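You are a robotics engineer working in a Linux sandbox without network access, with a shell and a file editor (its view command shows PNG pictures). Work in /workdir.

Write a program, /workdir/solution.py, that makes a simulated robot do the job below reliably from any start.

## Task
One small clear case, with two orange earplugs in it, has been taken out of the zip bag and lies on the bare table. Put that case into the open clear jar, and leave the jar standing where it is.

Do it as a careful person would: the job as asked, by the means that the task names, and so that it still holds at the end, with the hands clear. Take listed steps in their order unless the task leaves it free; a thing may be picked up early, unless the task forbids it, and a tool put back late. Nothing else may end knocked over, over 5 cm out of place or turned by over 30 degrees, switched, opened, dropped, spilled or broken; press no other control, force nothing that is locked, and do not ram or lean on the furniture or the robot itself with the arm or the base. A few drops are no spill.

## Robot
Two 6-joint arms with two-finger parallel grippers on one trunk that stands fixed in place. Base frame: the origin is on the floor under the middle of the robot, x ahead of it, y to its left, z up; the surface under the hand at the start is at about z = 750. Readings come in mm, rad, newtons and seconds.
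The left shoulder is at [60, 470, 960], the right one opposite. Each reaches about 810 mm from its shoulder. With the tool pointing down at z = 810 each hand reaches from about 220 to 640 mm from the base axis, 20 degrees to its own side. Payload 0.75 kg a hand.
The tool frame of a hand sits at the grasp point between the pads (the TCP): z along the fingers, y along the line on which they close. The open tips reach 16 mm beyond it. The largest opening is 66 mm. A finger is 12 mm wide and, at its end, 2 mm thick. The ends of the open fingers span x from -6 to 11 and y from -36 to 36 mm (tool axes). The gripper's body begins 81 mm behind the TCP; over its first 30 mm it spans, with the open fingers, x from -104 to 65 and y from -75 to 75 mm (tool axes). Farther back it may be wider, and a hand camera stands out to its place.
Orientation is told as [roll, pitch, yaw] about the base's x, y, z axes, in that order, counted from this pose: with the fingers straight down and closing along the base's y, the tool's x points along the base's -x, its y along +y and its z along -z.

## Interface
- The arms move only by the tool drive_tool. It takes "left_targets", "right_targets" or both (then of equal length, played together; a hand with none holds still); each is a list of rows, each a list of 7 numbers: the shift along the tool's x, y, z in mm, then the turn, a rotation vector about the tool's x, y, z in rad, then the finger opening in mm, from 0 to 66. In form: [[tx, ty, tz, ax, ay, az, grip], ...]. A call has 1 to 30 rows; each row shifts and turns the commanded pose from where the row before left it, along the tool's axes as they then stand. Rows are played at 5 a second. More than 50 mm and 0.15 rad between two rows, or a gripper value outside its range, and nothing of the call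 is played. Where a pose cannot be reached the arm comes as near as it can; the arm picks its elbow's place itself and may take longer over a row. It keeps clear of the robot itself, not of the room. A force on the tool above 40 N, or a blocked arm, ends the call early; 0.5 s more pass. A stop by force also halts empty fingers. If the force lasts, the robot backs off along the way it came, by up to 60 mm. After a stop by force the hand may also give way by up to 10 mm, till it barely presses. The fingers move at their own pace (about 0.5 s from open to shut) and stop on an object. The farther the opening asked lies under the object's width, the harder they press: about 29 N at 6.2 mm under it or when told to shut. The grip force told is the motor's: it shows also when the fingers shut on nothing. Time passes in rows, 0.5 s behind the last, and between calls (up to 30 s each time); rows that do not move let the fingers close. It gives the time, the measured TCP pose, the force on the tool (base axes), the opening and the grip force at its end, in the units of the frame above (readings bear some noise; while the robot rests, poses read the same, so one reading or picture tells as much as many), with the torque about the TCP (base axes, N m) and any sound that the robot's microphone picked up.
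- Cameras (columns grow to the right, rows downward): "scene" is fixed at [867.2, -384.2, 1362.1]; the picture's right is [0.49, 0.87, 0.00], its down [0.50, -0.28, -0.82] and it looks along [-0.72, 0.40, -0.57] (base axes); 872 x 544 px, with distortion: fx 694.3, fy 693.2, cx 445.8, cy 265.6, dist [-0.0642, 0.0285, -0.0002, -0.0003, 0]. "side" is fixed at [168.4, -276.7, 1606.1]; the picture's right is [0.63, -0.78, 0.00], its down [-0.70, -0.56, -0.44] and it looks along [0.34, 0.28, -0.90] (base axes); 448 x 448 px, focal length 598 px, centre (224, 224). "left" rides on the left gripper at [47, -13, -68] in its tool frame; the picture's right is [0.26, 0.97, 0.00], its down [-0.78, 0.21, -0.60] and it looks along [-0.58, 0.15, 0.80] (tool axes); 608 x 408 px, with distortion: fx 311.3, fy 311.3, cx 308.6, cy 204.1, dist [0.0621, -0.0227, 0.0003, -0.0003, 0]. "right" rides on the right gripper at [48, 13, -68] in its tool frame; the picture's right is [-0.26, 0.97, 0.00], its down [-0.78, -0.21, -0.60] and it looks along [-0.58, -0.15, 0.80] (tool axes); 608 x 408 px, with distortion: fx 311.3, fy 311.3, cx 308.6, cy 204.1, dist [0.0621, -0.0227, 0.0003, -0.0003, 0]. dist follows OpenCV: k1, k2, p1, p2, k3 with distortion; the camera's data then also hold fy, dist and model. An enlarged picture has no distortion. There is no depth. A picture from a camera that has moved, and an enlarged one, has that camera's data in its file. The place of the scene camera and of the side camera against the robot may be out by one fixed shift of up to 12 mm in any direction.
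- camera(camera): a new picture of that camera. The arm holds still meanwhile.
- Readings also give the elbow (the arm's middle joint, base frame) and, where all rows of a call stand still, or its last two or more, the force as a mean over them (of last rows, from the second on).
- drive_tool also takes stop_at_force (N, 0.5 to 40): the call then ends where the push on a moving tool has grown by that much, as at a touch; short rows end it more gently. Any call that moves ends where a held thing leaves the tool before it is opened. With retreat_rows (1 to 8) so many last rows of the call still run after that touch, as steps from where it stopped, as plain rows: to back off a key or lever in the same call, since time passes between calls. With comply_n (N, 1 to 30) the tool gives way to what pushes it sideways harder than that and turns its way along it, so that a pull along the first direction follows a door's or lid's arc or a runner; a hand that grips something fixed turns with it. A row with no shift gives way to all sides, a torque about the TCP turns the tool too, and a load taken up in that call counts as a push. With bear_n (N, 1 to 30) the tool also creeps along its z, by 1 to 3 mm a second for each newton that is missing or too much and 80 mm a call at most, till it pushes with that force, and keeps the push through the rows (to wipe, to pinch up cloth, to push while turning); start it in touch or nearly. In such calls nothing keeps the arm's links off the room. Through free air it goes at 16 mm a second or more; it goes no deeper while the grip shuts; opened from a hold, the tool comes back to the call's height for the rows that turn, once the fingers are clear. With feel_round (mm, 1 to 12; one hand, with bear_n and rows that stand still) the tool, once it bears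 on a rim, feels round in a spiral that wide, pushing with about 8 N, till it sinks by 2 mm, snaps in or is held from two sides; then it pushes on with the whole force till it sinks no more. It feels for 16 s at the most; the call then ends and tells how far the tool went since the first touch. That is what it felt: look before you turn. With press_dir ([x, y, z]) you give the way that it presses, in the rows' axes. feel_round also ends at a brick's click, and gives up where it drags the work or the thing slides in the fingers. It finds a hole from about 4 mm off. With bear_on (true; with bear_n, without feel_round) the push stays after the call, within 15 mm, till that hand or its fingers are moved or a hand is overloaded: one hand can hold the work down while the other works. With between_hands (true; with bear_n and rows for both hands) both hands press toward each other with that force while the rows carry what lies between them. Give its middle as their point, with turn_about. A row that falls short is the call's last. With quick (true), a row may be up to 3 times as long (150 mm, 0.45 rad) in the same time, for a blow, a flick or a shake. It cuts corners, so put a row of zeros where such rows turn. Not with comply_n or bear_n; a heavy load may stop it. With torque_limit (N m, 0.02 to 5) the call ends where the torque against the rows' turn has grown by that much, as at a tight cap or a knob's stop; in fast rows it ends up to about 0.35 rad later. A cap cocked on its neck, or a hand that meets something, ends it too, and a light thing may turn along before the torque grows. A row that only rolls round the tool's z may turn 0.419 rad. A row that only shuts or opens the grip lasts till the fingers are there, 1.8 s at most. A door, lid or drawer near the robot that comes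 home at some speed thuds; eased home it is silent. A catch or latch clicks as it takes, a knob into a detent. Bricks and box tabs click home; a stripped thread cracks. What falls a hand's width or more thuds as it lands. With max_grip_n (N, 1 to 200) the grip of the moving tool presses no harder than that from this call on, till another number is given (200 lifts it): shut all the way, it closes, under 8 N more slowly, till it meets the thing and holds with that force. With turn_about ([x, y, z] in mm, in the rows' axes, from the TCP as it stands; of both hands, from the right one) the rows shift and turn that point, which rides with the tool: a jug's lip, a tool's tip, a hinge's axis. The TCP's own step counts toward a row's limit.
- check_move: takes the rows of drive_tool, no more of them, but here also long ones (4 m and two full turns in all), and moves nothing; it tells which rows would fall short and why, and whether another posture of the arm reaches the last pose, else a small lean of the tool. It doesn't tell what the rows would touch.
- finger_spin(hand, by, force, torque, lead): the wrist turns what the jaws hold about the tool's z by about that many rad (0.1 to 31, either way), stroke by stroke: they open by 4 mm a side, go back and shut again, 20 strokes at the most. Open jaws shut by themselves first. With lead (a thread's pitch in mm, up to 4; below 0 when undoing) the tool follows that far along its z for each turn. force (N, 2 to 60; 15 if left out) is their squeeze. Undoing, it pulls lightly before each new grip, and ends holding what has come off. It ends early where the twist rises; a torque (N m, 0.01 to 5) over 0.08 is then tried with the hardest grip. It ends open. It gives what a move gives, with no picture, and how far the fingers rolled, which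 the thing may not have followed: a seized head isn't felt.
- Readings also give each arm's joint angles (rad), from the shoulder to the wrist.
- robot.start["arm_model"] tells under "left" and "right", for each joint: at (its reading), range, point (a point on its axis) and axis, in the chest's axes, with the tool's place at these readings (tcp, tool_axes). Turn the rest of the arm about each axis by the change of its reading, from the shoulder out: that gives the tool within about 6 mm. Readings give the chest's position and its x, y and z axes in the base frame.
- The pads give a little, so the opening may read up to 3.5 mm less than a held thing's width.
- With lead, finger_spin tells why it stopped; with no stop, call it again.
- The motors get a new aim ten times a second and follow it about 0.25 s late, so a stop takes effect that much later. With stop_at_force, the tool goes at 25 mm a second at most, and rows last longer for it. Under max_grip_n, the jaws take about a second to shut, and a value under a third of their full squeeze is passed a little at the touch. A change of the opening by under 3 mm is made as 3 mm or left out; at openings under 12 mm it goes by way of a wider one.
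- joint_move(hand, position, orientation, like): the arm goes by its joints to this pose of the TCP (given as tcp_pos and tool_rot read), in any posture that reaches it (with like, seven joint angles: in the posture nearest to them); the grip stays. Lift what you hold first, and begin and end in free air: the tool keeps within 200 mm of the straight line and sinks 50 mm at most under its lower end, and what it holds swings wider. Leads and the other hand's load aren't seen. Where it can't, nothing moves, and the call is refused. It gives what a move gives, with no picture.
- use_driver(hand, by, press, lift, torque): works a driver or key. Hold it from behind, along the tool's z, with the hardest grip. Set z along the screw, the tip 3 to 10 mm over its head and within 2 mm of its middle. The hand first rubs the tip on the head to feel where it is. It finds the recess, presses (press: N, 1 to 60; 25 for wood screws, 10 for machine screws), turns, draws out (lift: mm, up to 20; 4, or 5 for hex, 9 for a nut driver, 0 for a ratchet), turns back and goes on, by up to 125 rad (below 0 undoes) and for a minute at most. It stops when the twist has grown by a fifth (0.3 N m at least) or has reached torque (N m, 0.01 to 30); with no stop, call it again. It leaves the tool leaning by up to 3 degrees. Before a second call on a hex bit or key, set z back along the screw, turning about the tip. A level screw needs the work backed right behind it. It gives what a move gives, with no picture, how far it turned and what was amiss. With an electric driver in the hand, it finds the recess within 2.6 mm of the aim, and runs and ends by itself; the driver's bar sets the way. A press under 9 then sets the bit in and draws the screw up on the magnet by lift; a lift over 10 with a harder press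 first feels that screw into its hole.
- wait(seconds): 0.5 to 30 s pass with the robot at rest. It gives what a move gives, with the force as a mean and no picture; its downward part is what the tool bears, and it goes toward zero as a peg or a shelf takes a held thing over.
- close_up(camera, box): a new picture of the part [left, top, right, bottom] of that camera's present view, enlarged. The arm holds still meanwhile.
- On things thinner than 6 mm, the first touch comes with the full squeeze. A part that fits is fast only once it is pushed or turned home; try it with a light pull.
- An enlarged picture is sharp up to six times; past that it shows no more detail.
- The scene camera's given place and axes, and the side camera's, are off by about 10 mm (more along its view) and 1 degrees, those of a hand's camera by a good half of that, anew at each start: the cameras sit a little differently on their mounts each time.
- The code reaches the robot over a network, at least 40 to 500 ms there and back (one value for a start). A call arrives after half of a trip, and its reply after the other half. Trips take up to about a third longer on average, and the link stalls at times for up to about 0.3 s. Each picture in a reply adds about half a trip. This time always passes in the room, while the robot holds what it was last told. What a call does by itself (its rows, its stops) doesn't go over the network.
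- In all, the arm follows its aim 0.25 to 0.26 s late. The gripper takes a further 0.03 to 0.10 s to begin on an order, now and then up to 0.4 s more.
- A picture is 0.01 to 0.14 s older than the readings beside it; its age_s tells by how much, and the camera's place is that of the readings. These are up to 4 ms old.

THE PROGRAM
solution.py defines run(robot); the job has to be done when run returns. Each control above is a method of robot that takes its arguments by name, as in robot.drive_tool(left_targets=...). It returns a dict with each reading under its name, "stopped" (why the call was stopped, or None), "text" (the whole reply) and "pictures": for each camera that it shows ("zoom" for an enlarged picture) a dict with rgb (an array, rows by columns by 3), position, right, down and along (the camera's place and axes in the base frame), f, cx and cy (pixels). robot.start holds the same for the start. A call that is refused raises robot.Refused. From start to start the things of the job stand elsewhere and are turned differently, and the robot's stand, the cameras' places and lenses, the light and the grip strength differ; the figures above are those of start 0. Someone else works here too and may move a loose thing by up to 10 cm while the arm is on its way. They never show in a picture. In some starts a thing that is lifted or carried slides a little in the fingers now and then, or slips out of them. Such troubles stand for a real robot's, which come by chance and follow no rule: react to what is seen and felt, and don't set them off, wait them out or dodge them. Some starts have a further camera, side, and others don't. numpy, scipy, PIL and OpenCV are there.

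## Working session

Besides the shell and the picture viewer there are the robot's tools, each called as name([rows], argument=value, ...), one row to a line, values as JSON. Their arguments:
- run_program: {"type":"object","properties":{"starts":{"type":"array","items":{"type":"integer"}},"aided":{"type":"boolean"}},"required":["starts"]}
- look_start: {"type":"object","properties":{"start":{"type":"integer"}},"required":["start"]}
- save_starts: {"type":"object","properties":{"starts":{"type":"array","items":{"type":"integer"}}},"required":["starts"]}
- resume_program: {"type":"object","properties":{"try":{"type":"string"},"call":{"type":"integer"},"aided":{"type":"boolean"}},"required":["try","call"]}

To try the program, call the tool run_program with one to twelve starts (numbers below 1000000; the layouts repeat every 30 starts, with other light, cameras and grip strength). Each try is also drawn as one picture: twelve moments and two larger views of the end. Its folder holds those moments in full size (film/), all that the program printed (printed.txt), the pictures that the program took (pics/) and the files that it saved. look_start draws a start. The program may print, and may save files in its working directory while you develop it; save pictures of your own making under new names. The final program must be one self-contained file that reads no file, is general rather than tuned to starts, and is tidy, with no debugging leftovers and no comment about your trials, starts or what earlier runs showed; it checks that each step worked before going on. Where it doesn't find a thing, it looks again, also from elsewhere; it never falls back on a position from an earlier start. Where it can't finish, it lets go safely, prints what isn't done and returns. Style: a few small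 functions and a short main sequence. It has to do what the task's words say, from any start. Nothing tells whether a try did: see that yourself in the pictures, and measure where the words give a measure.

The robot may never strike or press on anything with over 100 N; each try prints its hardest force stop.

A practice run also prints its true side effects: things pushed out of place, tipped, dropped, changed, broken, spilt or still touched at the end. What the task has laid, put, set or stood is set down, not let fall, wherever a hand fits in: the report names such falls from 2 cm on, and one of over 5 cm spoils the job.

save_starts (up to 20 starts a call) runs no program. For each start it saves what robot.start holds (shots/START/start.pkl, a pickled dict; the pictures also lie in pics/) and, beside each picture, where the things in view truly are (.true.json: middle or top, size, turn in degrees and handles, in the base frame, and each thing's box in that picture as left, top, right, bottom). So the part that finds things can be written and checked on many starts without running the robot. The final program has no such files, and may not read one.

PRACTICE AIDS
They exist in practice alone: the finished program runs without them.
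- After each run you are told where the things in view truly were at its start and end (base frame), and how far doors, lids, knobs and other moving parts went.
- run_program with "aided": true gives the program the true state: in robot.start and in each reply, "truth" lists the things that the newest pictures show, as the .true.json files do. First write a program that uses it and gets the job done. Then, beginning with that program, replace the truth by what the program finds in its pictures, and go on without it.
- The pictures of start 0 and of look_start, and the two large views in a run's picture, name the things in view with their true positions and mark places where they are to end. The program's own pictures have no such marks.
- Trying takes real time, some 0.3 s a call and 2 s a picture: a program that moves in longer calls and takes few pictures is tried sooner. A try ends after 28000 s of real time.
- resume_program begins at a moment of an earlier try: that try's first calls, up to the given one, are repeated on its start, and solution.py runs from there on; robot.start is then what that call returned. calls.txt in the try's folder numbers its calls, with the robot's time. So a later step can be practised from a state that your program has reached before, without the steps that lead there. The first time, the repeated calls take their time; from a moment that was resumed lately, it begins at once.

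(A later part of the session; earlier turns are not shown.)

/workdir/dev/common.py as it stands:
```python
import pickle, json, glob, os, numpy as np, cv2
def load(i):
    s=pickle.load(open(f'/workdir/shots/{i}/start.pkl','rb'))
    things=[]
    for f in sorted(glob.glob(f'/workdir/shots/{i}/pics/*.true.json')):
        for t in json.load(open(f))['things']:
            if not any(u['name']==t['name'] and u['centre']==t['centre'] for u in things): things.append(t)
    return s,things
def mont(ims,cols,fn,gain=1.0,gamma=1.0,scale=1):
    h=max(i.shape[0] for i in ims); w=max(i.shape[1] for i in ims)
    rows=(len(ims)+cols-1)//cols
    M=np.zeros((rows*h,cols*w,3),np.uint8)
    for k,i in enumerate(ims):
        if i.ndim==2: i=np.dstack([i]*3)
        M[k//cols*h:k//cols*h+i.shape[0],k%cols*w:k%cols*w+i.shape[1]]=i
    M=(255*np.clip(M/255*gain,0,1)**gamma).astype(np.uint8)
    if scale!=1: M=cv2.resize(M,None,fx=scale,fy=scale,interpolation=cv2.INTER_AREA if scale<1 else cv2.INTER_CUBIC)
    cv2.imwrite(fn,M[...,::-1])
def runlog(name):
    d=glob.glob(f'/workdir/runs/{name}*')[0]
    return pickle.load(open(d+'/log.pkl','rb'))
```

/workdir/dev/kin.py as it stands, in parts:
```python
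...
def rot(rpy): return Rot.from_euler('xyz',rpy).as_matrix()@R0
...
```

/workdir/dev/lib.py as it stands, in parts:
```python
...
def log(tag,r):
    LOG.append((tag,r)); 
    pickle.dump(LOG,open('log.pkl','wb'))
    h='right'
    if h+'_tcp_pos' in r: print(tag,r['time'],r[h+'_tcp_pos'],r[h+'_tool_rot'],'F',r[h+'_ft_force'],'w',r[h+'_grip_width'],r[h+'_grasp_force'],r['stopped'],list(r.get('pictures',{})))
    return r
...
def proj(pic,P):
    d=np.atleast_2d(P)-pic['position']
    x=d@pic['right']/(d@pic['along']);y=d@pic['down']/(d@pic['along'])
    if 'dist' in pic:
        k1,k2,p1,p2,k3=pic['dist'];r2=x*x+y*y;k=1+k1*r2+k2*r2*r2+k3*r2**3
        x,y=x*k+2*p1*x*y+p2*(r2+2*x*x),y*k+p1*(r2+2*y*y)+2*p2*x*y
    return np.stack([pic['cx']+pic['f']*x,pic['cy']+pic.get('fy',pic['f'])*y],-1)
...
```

View /workdir/dev/m.png

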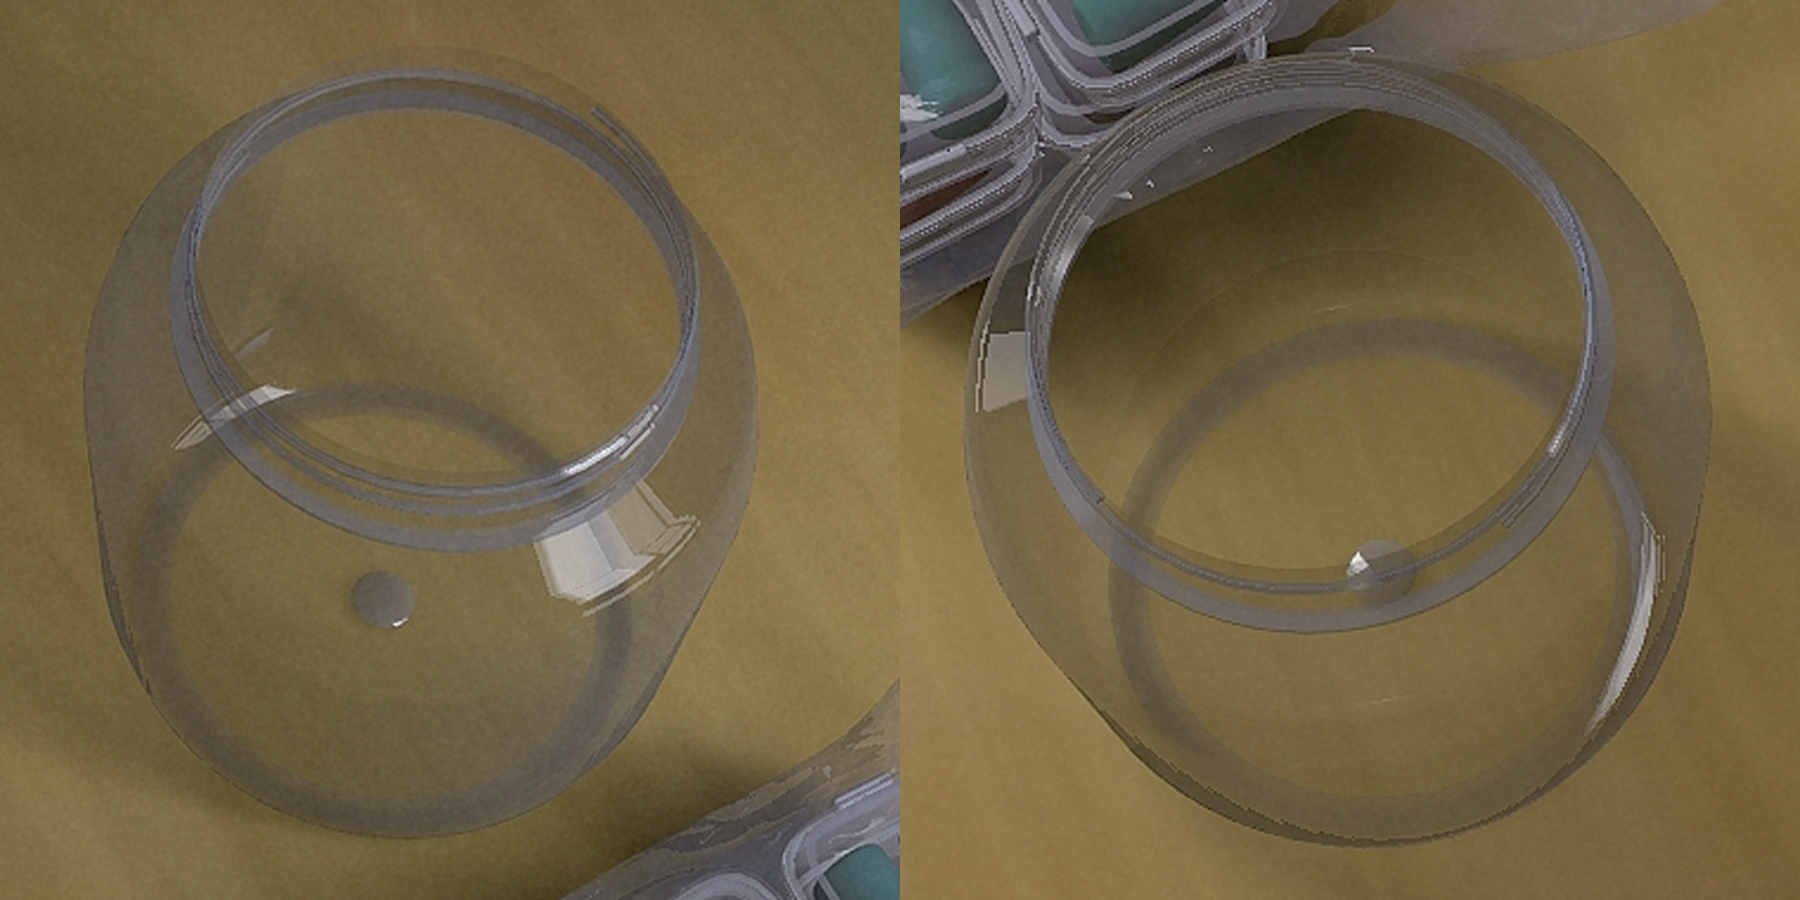

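```bash
cd /workdir/dev; cat > fitshape.py <<'E'
from common import *
from lib import proj
from scipy.ndimage import map_coordinates, gaussian_filter
L=runlog('003');L6=runlog('006');L5=runlog('005')
pics=[r['pictures']['zoom'] for t,r in L if t in('zjar','zjar_side')]+[r['pictures']['zoom'] for t,r in L6 if t=='jar']
pips=[(250+384/2.25,10+600/2.25),(30+(1380-900)*380/900,10+570*380/900),(325,117)]
out=[];ov=[]
for p,(u,v) in zip(pics,pips):
    d=p['along']+p['right']*(u-p['cx'])/p['f']+p['down']*(v-p['cy'])/p['f']
    J=p['position']+d*(752-p['position'][2])/d[2];print(J)
    im=p['rgb'].astype(float)+5
    b=gaussian_filter(np.log(im[...,2]/(im[...,0]+im[...,1])*2),0.8)
    rs=np.arange(25,55,.2);zs=np.arange(110,-8,-.2);th=np.linspace(0,2*np.pi,120,endpoint=False)
    R,Z,T=np.meshgrid(rs,zs,th)
    P=np.stack([J[0]+R*np.cos(T),J[1]+R*np.sin(T),750+Z],-1).reshape(-1,3)
    uv=proj(p,P)
    val=map_coordinates(b,[uv[:,1],uv[:,0]],order=1).reshape(R.shape)
    m=np.percentile(val,35,axis=2)
    m=(m-m.min())/(m.max()-m.min())
    o=cv2.resize((m*255).astype(np.uint8),None,fx=2,fy=2); o=np.dstack([o]*3)
    for z in range(0,110,10): cv2.putText(o,str(z),(0,int((110-z)*10)+4),0,0.4,(255,0,0)); cv2.line(o,(25,int((110-z)*10)),(35,int((110-z)*10)),(255,0,0))
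    for r in range(30,55,5): cv2.line(o,((r-25)*10,0),((r-25)*10,1200),(255,0,0)); cv2.putText(o,str(r),((r-25)*10,12),0,0.4,(255,0,0))
    out.append(o)
    im=cv2.resize((255*np.clip(p['rgb']/255*1.3,0,1)**0.8).astype(np.uint8),None,fx=2,fy=2)
    for r,z in[(35,100),(37.5,85),(49.5,62),(36,1.5)]:
        uv=proj(p,np.stack([J[0]+r*np.cos(th),J[1]+r*np.sin(th),750+z+0*th],-1))
        for a in uv: cv2.circle(im,(int(a[0]*2+.5),int(a[1]*2+.5)),1,(255,0,0),-1)
    x0=int(u*2-450);ov.append(im[:850,max(x0,0):max(x0,0)+880])
mont(out,3,'m.png');mont(ov,2,'m2.png')
E
python3 fitshape.py
```

```text
[483.89575986 -86.20149166 752.        ]
[514.64755001 -98.8890918  752.        ]
[491.85061458 -84.72262975 752.        ]
```

View /workdir/dev/m.png

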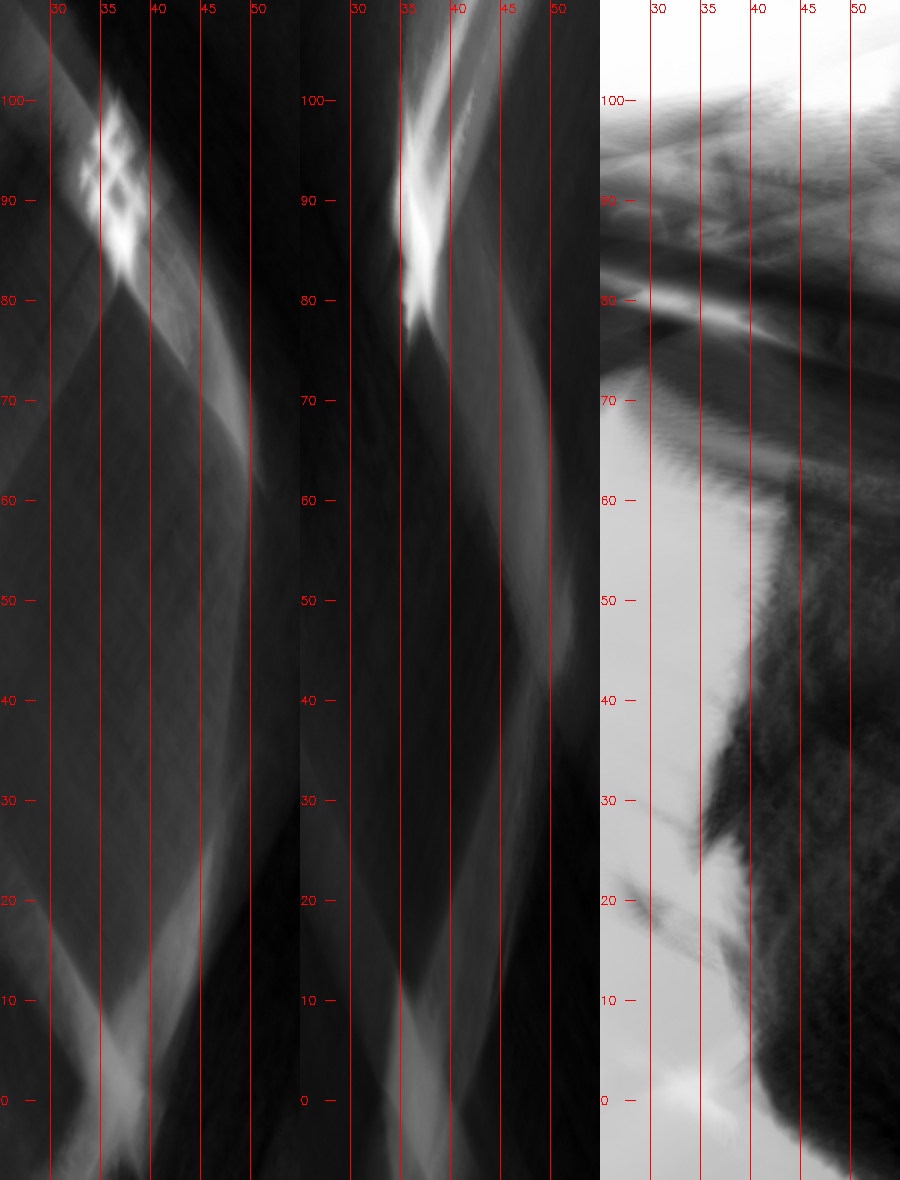

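View /workdir/dev/m2.png

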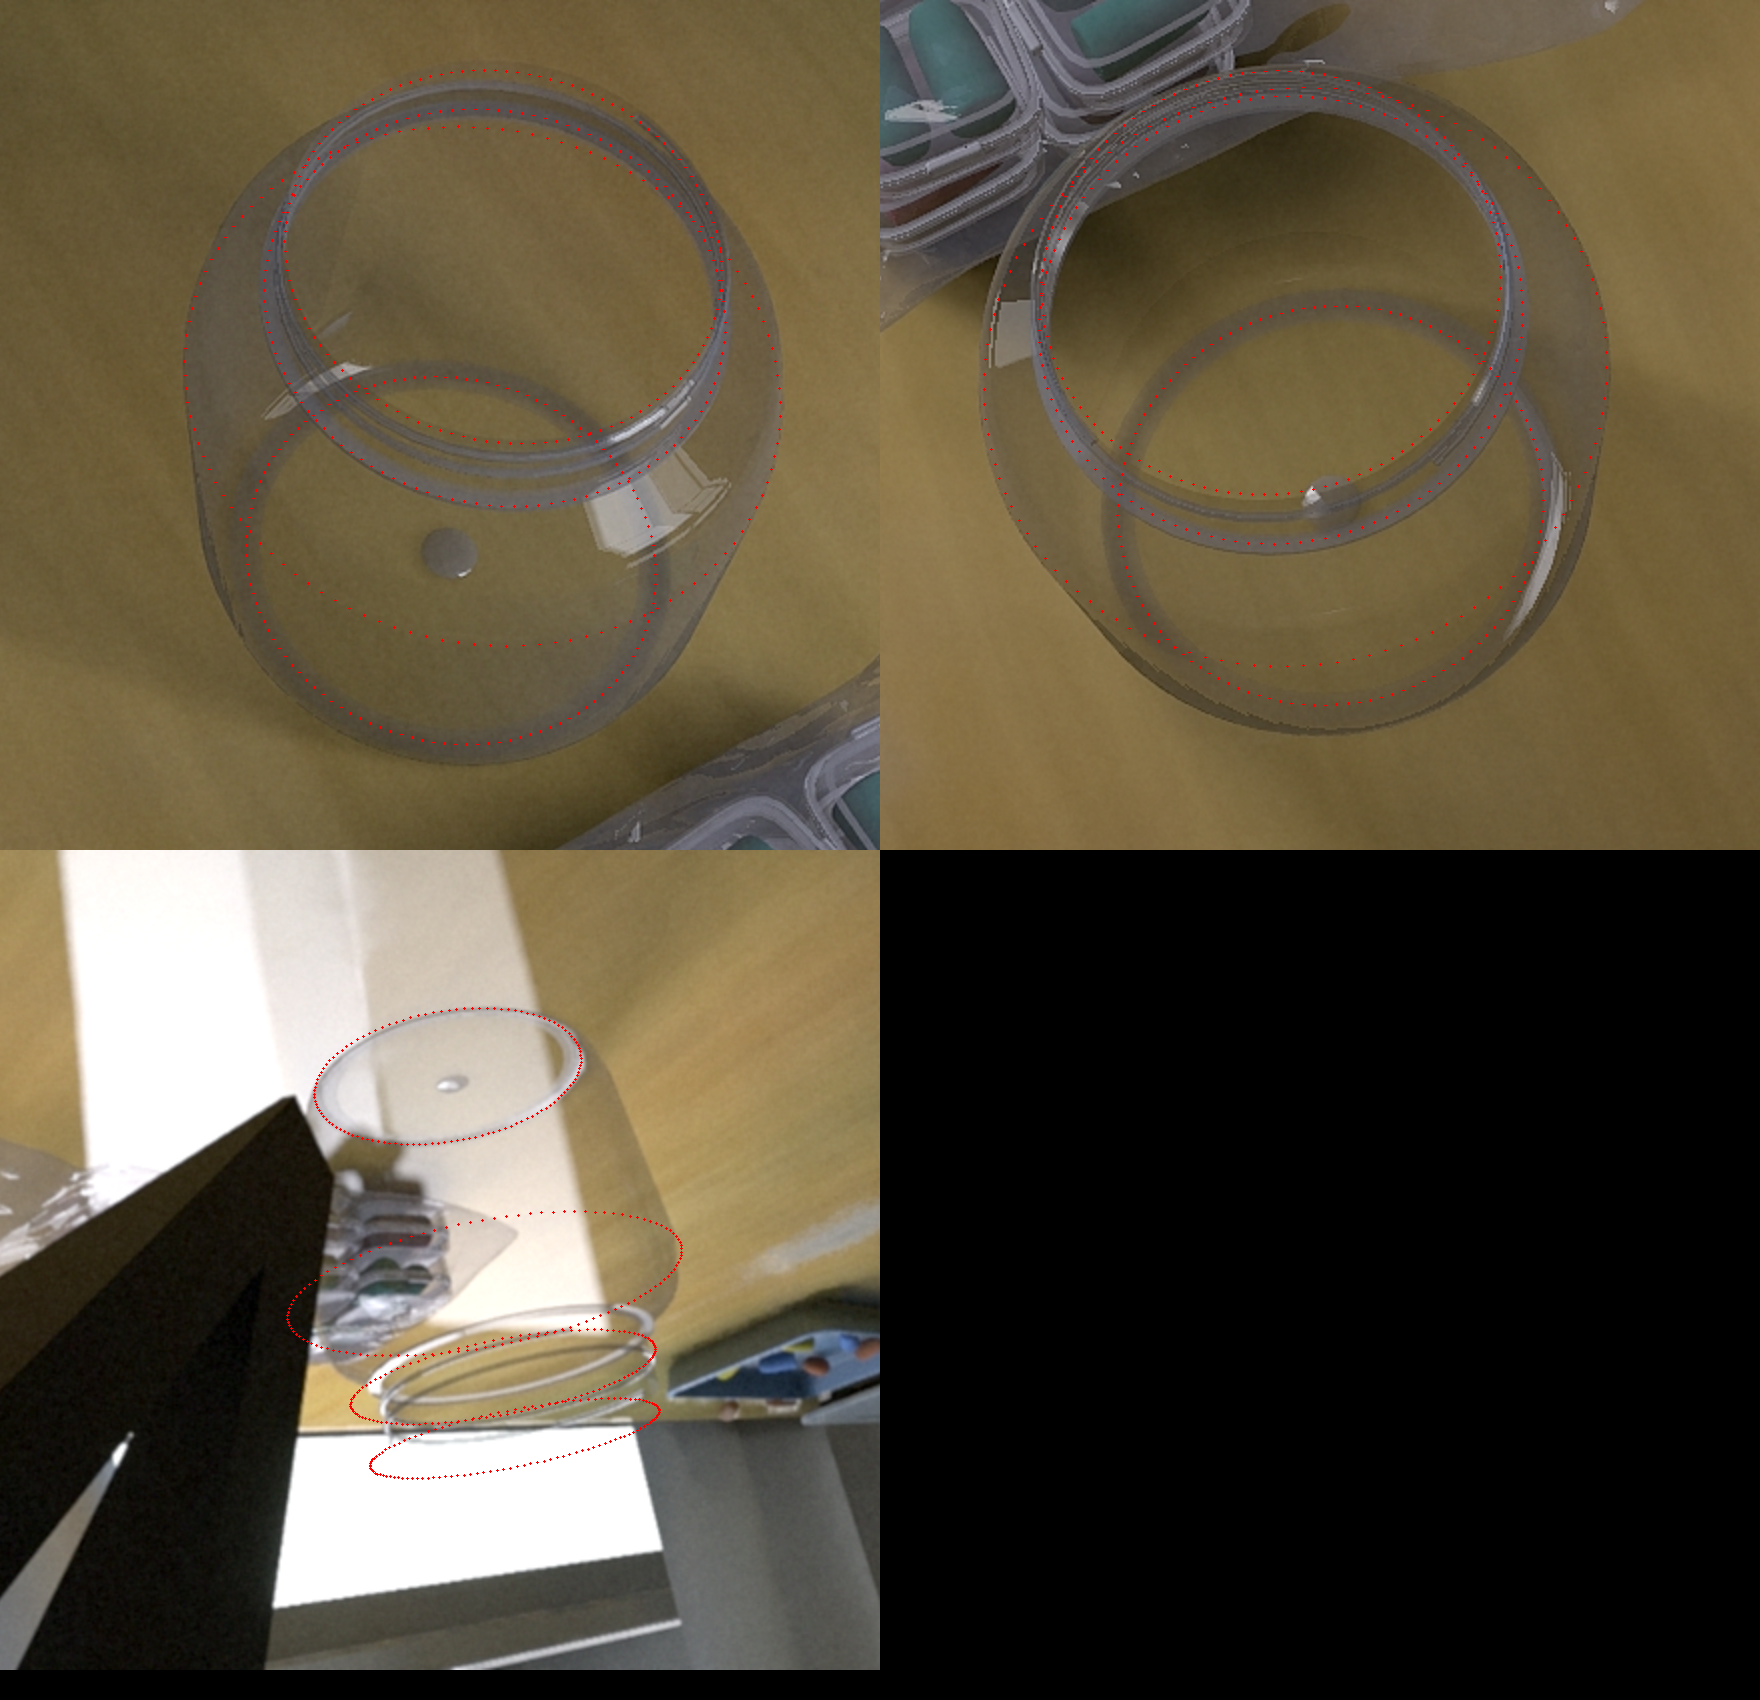

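```bash
cd /workdir/dev; cat > depth.py <<'E'
from kin import *
def hand(g):
    P=[]
    for d in np.arange(0,66,1.):
        for sx in(-1,0,1):
            for sy in(-1,1):
                P.append([sx*(5.5+.29*d),sy*(g/2+1+min(.445*d,23.5)),-d])
    return np.array(P)
def case():
    P=[]
    for z,h in((4,15.5),(-6,17.5),(-14,15.5)):
        for a in np.linspace(0,2*np.pi,32,endpoint=False):
            P.append([np.sign(np.cos(a))*(h-7)+7*np.cos(a),np.sign(np.sin(a))*(h-7)+7*np.sin(a),z])
    P+=[[20,0,-6],[-20,0,-6]]
    return np.array(P)
def clear(P):
    r=np.hypot(P[:,0],P[:,1]);z=P[:,2]
    dz=np.maximum(0,np.maximum(z,-15-z))
    return np.where(dz>0,np.hypot(np.maximum(34-r,0),dz),34-r).min()
for lean in (0,10,20,25,30,35,40):
    R=rot([0,-np.radians(lean),0])
    H=hand(40)@R.T;C=case()@R.T
    s=''
    for depth in (5,10,14,18,22):
        best=max((min(clear(H+[o,0,-depth]),clear(C+[o,0,-depth])),o) for o in np.arange(-5,20,1.))
        s+=' d%d: %.1f (off %d)'%(depth,*best)
    print(lean,s)
E
python3 depth.py
```

```text
0  d5: 8.7 (off 0) d10: 6.4 (off 0) d14: 4.6 (off 0) d18: 2.7 (off 0) d22: 1.0 (off 0)
10  d5: 8.4 (off 4) d10: 6.1 (off 5) d14: 4.2 (off 5) d18: 2.4 (off 6) d22: 0.6 (off 7)
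20  d5: 7.8 (off 8) d10: 5.2 (off 9) d14: 3.3 (off 11) d18: 1.4 (off 12) d22: -0.5 (off 14)
25  d5: 7.2 (off 9) d10: 4.5 (off 12) d14: 2.7 (off 14) d18: 0.7 (off 16) d22: -1.8 (off 18)
30  d5: 6.3 (off 10) d10: 3.6 (off 13) d14: 1.5 (off 15) d18: -0.6 (off 17) d22: -3.9 (off 19)
35  d5: 5.3 (off 11) d10: 2.4 (off 15) d14: 0.3 (off 17) d18: -3.1 (off 19) d22: -7.3 (off 19)
40  d5: 4.2 (off 13) d10: 1.0 (off 16) d14: -2.1 (off 19) d18: -7.2 (off 19) d22: -12.8 (off 19)
```

```bash
cd /workdir; cat > dev/motion.py <<'E'
import pickle, numpy as np, cv2
from scipy.spatial.transform import Rotation as Rot
UP = np.array([0., 0., 1.])
FINGERS_DOWN = np.diag([-1., 1., -1.])
TABLE=750.
def turn(v): return Rot.from_rotvec(v).as_matrix()
def wrap(a, period=2*np.pi): return (a + period/2) % period - period/2
def tool_rotation(yaw, lean=0.): return Rot.from_euler('yz', [lean, yaw]).as_matrix() @ FINGERS_DOWN
LOG=[]
def log(tag,r):
    LOG.append((tag,r))
    h='right'
    if h+'_tcp_pos' in r: print(tag,r['time'],r[h+'_tcp_pos'],r[h+'_tool_rot'],'F',r[h+'_ft_force'],'w',r[h+'_grip_width'],r[h+'_grasp_force'],'q',r[h+'_joint angles'],r['stopped'],[l for l in r['text'].split('\n') if not l.startswith(('left_','right_','chest','time','right joints','left joints'))])
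    return r
class Arm:
    def __init__(self, robot, side):
        self.robot, self.side = robot, side
        self.shoulder = np.add(robot.start['arm_model'][side]['point'][1], robot.start['chest position'])
        self.read(robot.start)
        self.aim_pos, self.aim_rot, self.opening = self.pos, self.rot, 66.
    def read(self, reply):
        self.pos = np.array(reply[self.side + '_tcp_pos'], float)
        self.rot = Rot.from_euler('xyz', reply[self.side + '_tool_rot']).as_matrix() @ FINGERS_DOWN
        self.width = reply[self.side + '_grip_width']
    def bearing(self, pos):
        return np.arctan2(pos[1] - self.shoulder[1], pos[0] - self.shoulder[0])
    def stretch(self, pos, rot):
        return np.linalg.norm(pos - 200 * rot[:, 2] - self.shoulder)
    def split(self, pos, rot):
        axis = np.cross(-UP, rot[:, 2])
        swing = axis * np.arccos(np.clip(-rot[2, 2], -1, 1)) / max(np.linalg.norm(axis), 1e-9)
        flat = turn(-swing) @ rot @ FINGERS_DOWN
        return np.r_[pos, swing, wrap(np.arctan2(flat[1, 0], flat[0, 0]) - self.bearing(pos - 200 * rot[:, 2]))]
    def join(self, v):
        pos, swing = v[:3], turn(v[3:6])
        return pos, swing @ tool_rotation(v[6] + self.bearing(pos + 200 * swing[:, 2]))
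    def move(self, pos=None, rot=None, opening=None, step=30., tag='go', **options):
        pos = self.aim_pos if pos is None else np.asarray(pos, float)
        rot = self.aim_rot if rot is None else rot
        self.opening = self.opening if opening is None else opening
        a, b = self.split(self.aim_pos, self.aim_rot), self.split(pos, rot)
        travel = np.linalg.norm(b[:3] - a[:3])
        n = int(np.ceil(max(1, travel / step, (np.linalg.norm(b[3:6] - a[3:6]) + abs(b[6] - a[6]) + travel / 250) / 0.14)))
        rows = []
        for k in range(1, n + 1):
            p, r = self.join(a + (b - a) * k / n)
            rows.append([*(self.aim_rot.T @ (p - self.aim_pos)).tolist(), *Rot.from_matrix(self.aim_rot.T @ r).as_rotvec().tolist(), float(self.opening)])
            self.aim_pos, self.aim_rot = p, r
        for k in range(0, n, 30):
            reply = self.robot.drive_tool(**{self.side + '_targets': rows[k:k + 30]}, **options)
            print('cmd',pos.round(1),end=' ');log(tag,reply)
            self.read(reply)
            if reply['stopped'] or 'out of reach' in reply['text']:
                self.aim_pos, self.aim_rot = self.pos, self.rot
                return False
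        return True
    def creep(self, pos, rot=None, step=6., **o):
        return self.move(self.aim_pos + pos - self.pos, rot, step=step, **o)
def proj(pic,P):
    d=np.atleast_2d(P)-pic['position']
    x=d@pic['right']/(d@pic['along']);y=d@pic['down']/(d@pic['along'])
    if 'dist' in pic:
        k1,k2,p1,p2,k3=pic['dist'];r2=x*x+y*y;k=1+k1*r2+k2*r2*r2+k3*r2**3
        x,y=x*k+2*p1*x*y+p2*(r2+2*x*x),y*k+p1*(r2+2*y*y)+2*p2*x*y
    return np.stack([pic['cx']+pic['f']*x,pic['cy']+pic.get('fy',pic['f'])*y],-1)
def hand_points(opening):
    d=np.arange(0,80,8.)
    pts=[np.c_[sx*(6+.3*np.minimum(d,60)),sy*(opening/2+2+np.minimum(.445*d,23.5)),16-d] for sx in(-1,1) for sy in(-1,1)]
    for (x0,x1),y,z in (((-26,26),75,-81),((35,65),25,-62),((-118,-30),25,-81)):
        pts.append([[x,yy,z] for x in np.linspace(x0,x1,4) for yy in np.linspace(-y,y,7)])
    return np.vstack(pts)
def jar_gap(points, jar):
    r=np.hypot(*(points[:,:2]-jar[:2]).T);z=points[:,2]-TABLE
    return np.hypot(np.maximum(r-np.interp(z,[0,30,65,85],[40,48,50,39]),0),np.maximum(z-100,0)).min()
def plan_grasp(arm, case, yaw, jar):
    best=None
    for k in range(4):
        for lean in np.radians(np.arange(-35,36,5)):
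            rot=tool_rotation(yaw+k*np.pi/2,lean)
            pos=np.r_[case[:2],TABLE+6]-16*rot[:,2]
            twist=abs(arm.split(pos,rot)[6])
            stretch=arm.stretch(pos+50*UP,rot)
            gap=min(jar_gap(hand_points(56)@rot.T+pos+h*UP,jar) for h in (0,25,50))
            cost=abs(lean)*20+twist*2+15*(k%2)+max(0,stretch-560)+100*(stretch>595)+1000*(twist>2.75)+2*max(0,25-gap)+200*(gap<8)
            if best is None or cost<best[0]: best=(cost,rot,k,np.degrees(lean),twist,stretch,gap)
    print('plan',best[0],best[2:])
    return best[1]
def plan_release(arm, jar, twist):
    for lean in np.radians(np.arange(0,46,1.)):
        rot=tool_rotation(arm.bearing(jar)+twist,-lean*np.sign(np.cos(twist)))
        pos=np.r_[jar[:2],TABLE+110]+6*rot[:,2]
        if arm.stretch(pos+40*UP,rot)<575: break
    print('release lean',np.degrees(lean),arm.split(pos,rot)[6])
    return pos,rot
E
cat dev/motion.py > solution.py; cat >> solution.py <<'E'
def run(robot):
    try: main(robot)
    finally: pickle.dump(LOG,open('log.pkl','wb'))
def main(robot):
    log('start',robot.start)
    st={}
    def upd(r):
        for t in r['truth']:
            c=np.array(t['centre'])
            if t['name']=='knobbed jar':
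                if 'J' in st and np.linalg.norm(c-st['J'])>2: print('JAR MOVED',st['J'],c)
                st['J']=c
        cs=[t for t in r['truth'] if t['name']=='earplug case' and not (t['centre'][0]>st['J0'][0]+75 and t['centre'][2]<790)]
        if cs:
            t=cs[0]; st['C']=np.array(t['centre']);st['yaw']=np.radians(t['yaw']+90); print('   case',t['centre'],t['yaw'],t['tilt'])
    st['J0']=[t for t in robot.start['truth'] if t['name']=='knobbed jar'][0]['centre']
    upd(robot.start)
    a=Arm(robot,'right');l=Arm(robot,'left')
    def cam(tag,c='right'):
        r=log(tag,robot.camera(camera=c));upd(r);return r
    l.move([330,330,1050],tool_rotation(0),step=45)
    cam('scene','scene')
    if 'side' in robot.start['pictures']: cam('side','side')
    C=st['C'];rot=plan_grasp(a,C,st['yaw'],st['J'])
    def at(h): return np.r_[st['C'][:2],TABLE+h]-16*rot[:,2]
    a.move(at(100)-45*rot[:,2],rot); cam('c0')
    if np.linalg.norm(st['C']-C)>3:
        print('CASE MOVED',C,st['C']);C=st['C'];rot=plan_grasp(a,C,st['yaw'],st['J'])
        a.move(at(100)-45*rot[:,2],rot); cam('c0')
    a.move(at(60),opening=56,step=15); cam('c1')
    a.creep(at(30)); cam('c2')
    if np.linalg.norm(st['C']-C)>3: print('CASE MOVED LATE',C,st['C']);return
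    a.creep(at(6),step=4); cam('c3')
    a.move(opening=0,max_grip_n=20); cam('held')
    a.move(at(60),step=10); cam('held')
    a.move(at(130)-35*rot[:,2],step=20); cam('held')
    if a.width<25: return
    for twist in (0,2.75*np.sign(a.split(a.pos,a.rot)[6])):
        pos,rot=plan_release(a,st['J'],twist)
        a.move(pos+35*UP-45*rot[:,2],rot); cam('j0')
        pos,rot=plan_release(a,st['J'],twist)
        a.move(pos+40*UP,rot,step=10); cam('j1')
        if a.width<25: return
        if twist==0: a.move(pos+60*UP-55*rot[:,2])
    off=np.r_[(st['C']-(a.pos+a.rot[:,2]*17))[:2],0];print('off',off)
    a.creep(pos+20*UP-off,step=4); cam('j2')
    a.creep(pos-off,step=4); cam('j3')
    a.move(opening=a.width+6); cam('rel')
    a.move(opening=25)
    a.move(a.aim_pos+70*UP-45*rot[:,2],step=12); cam('after')
    cam('scene','scene')
E
```

```text
(no output)
```

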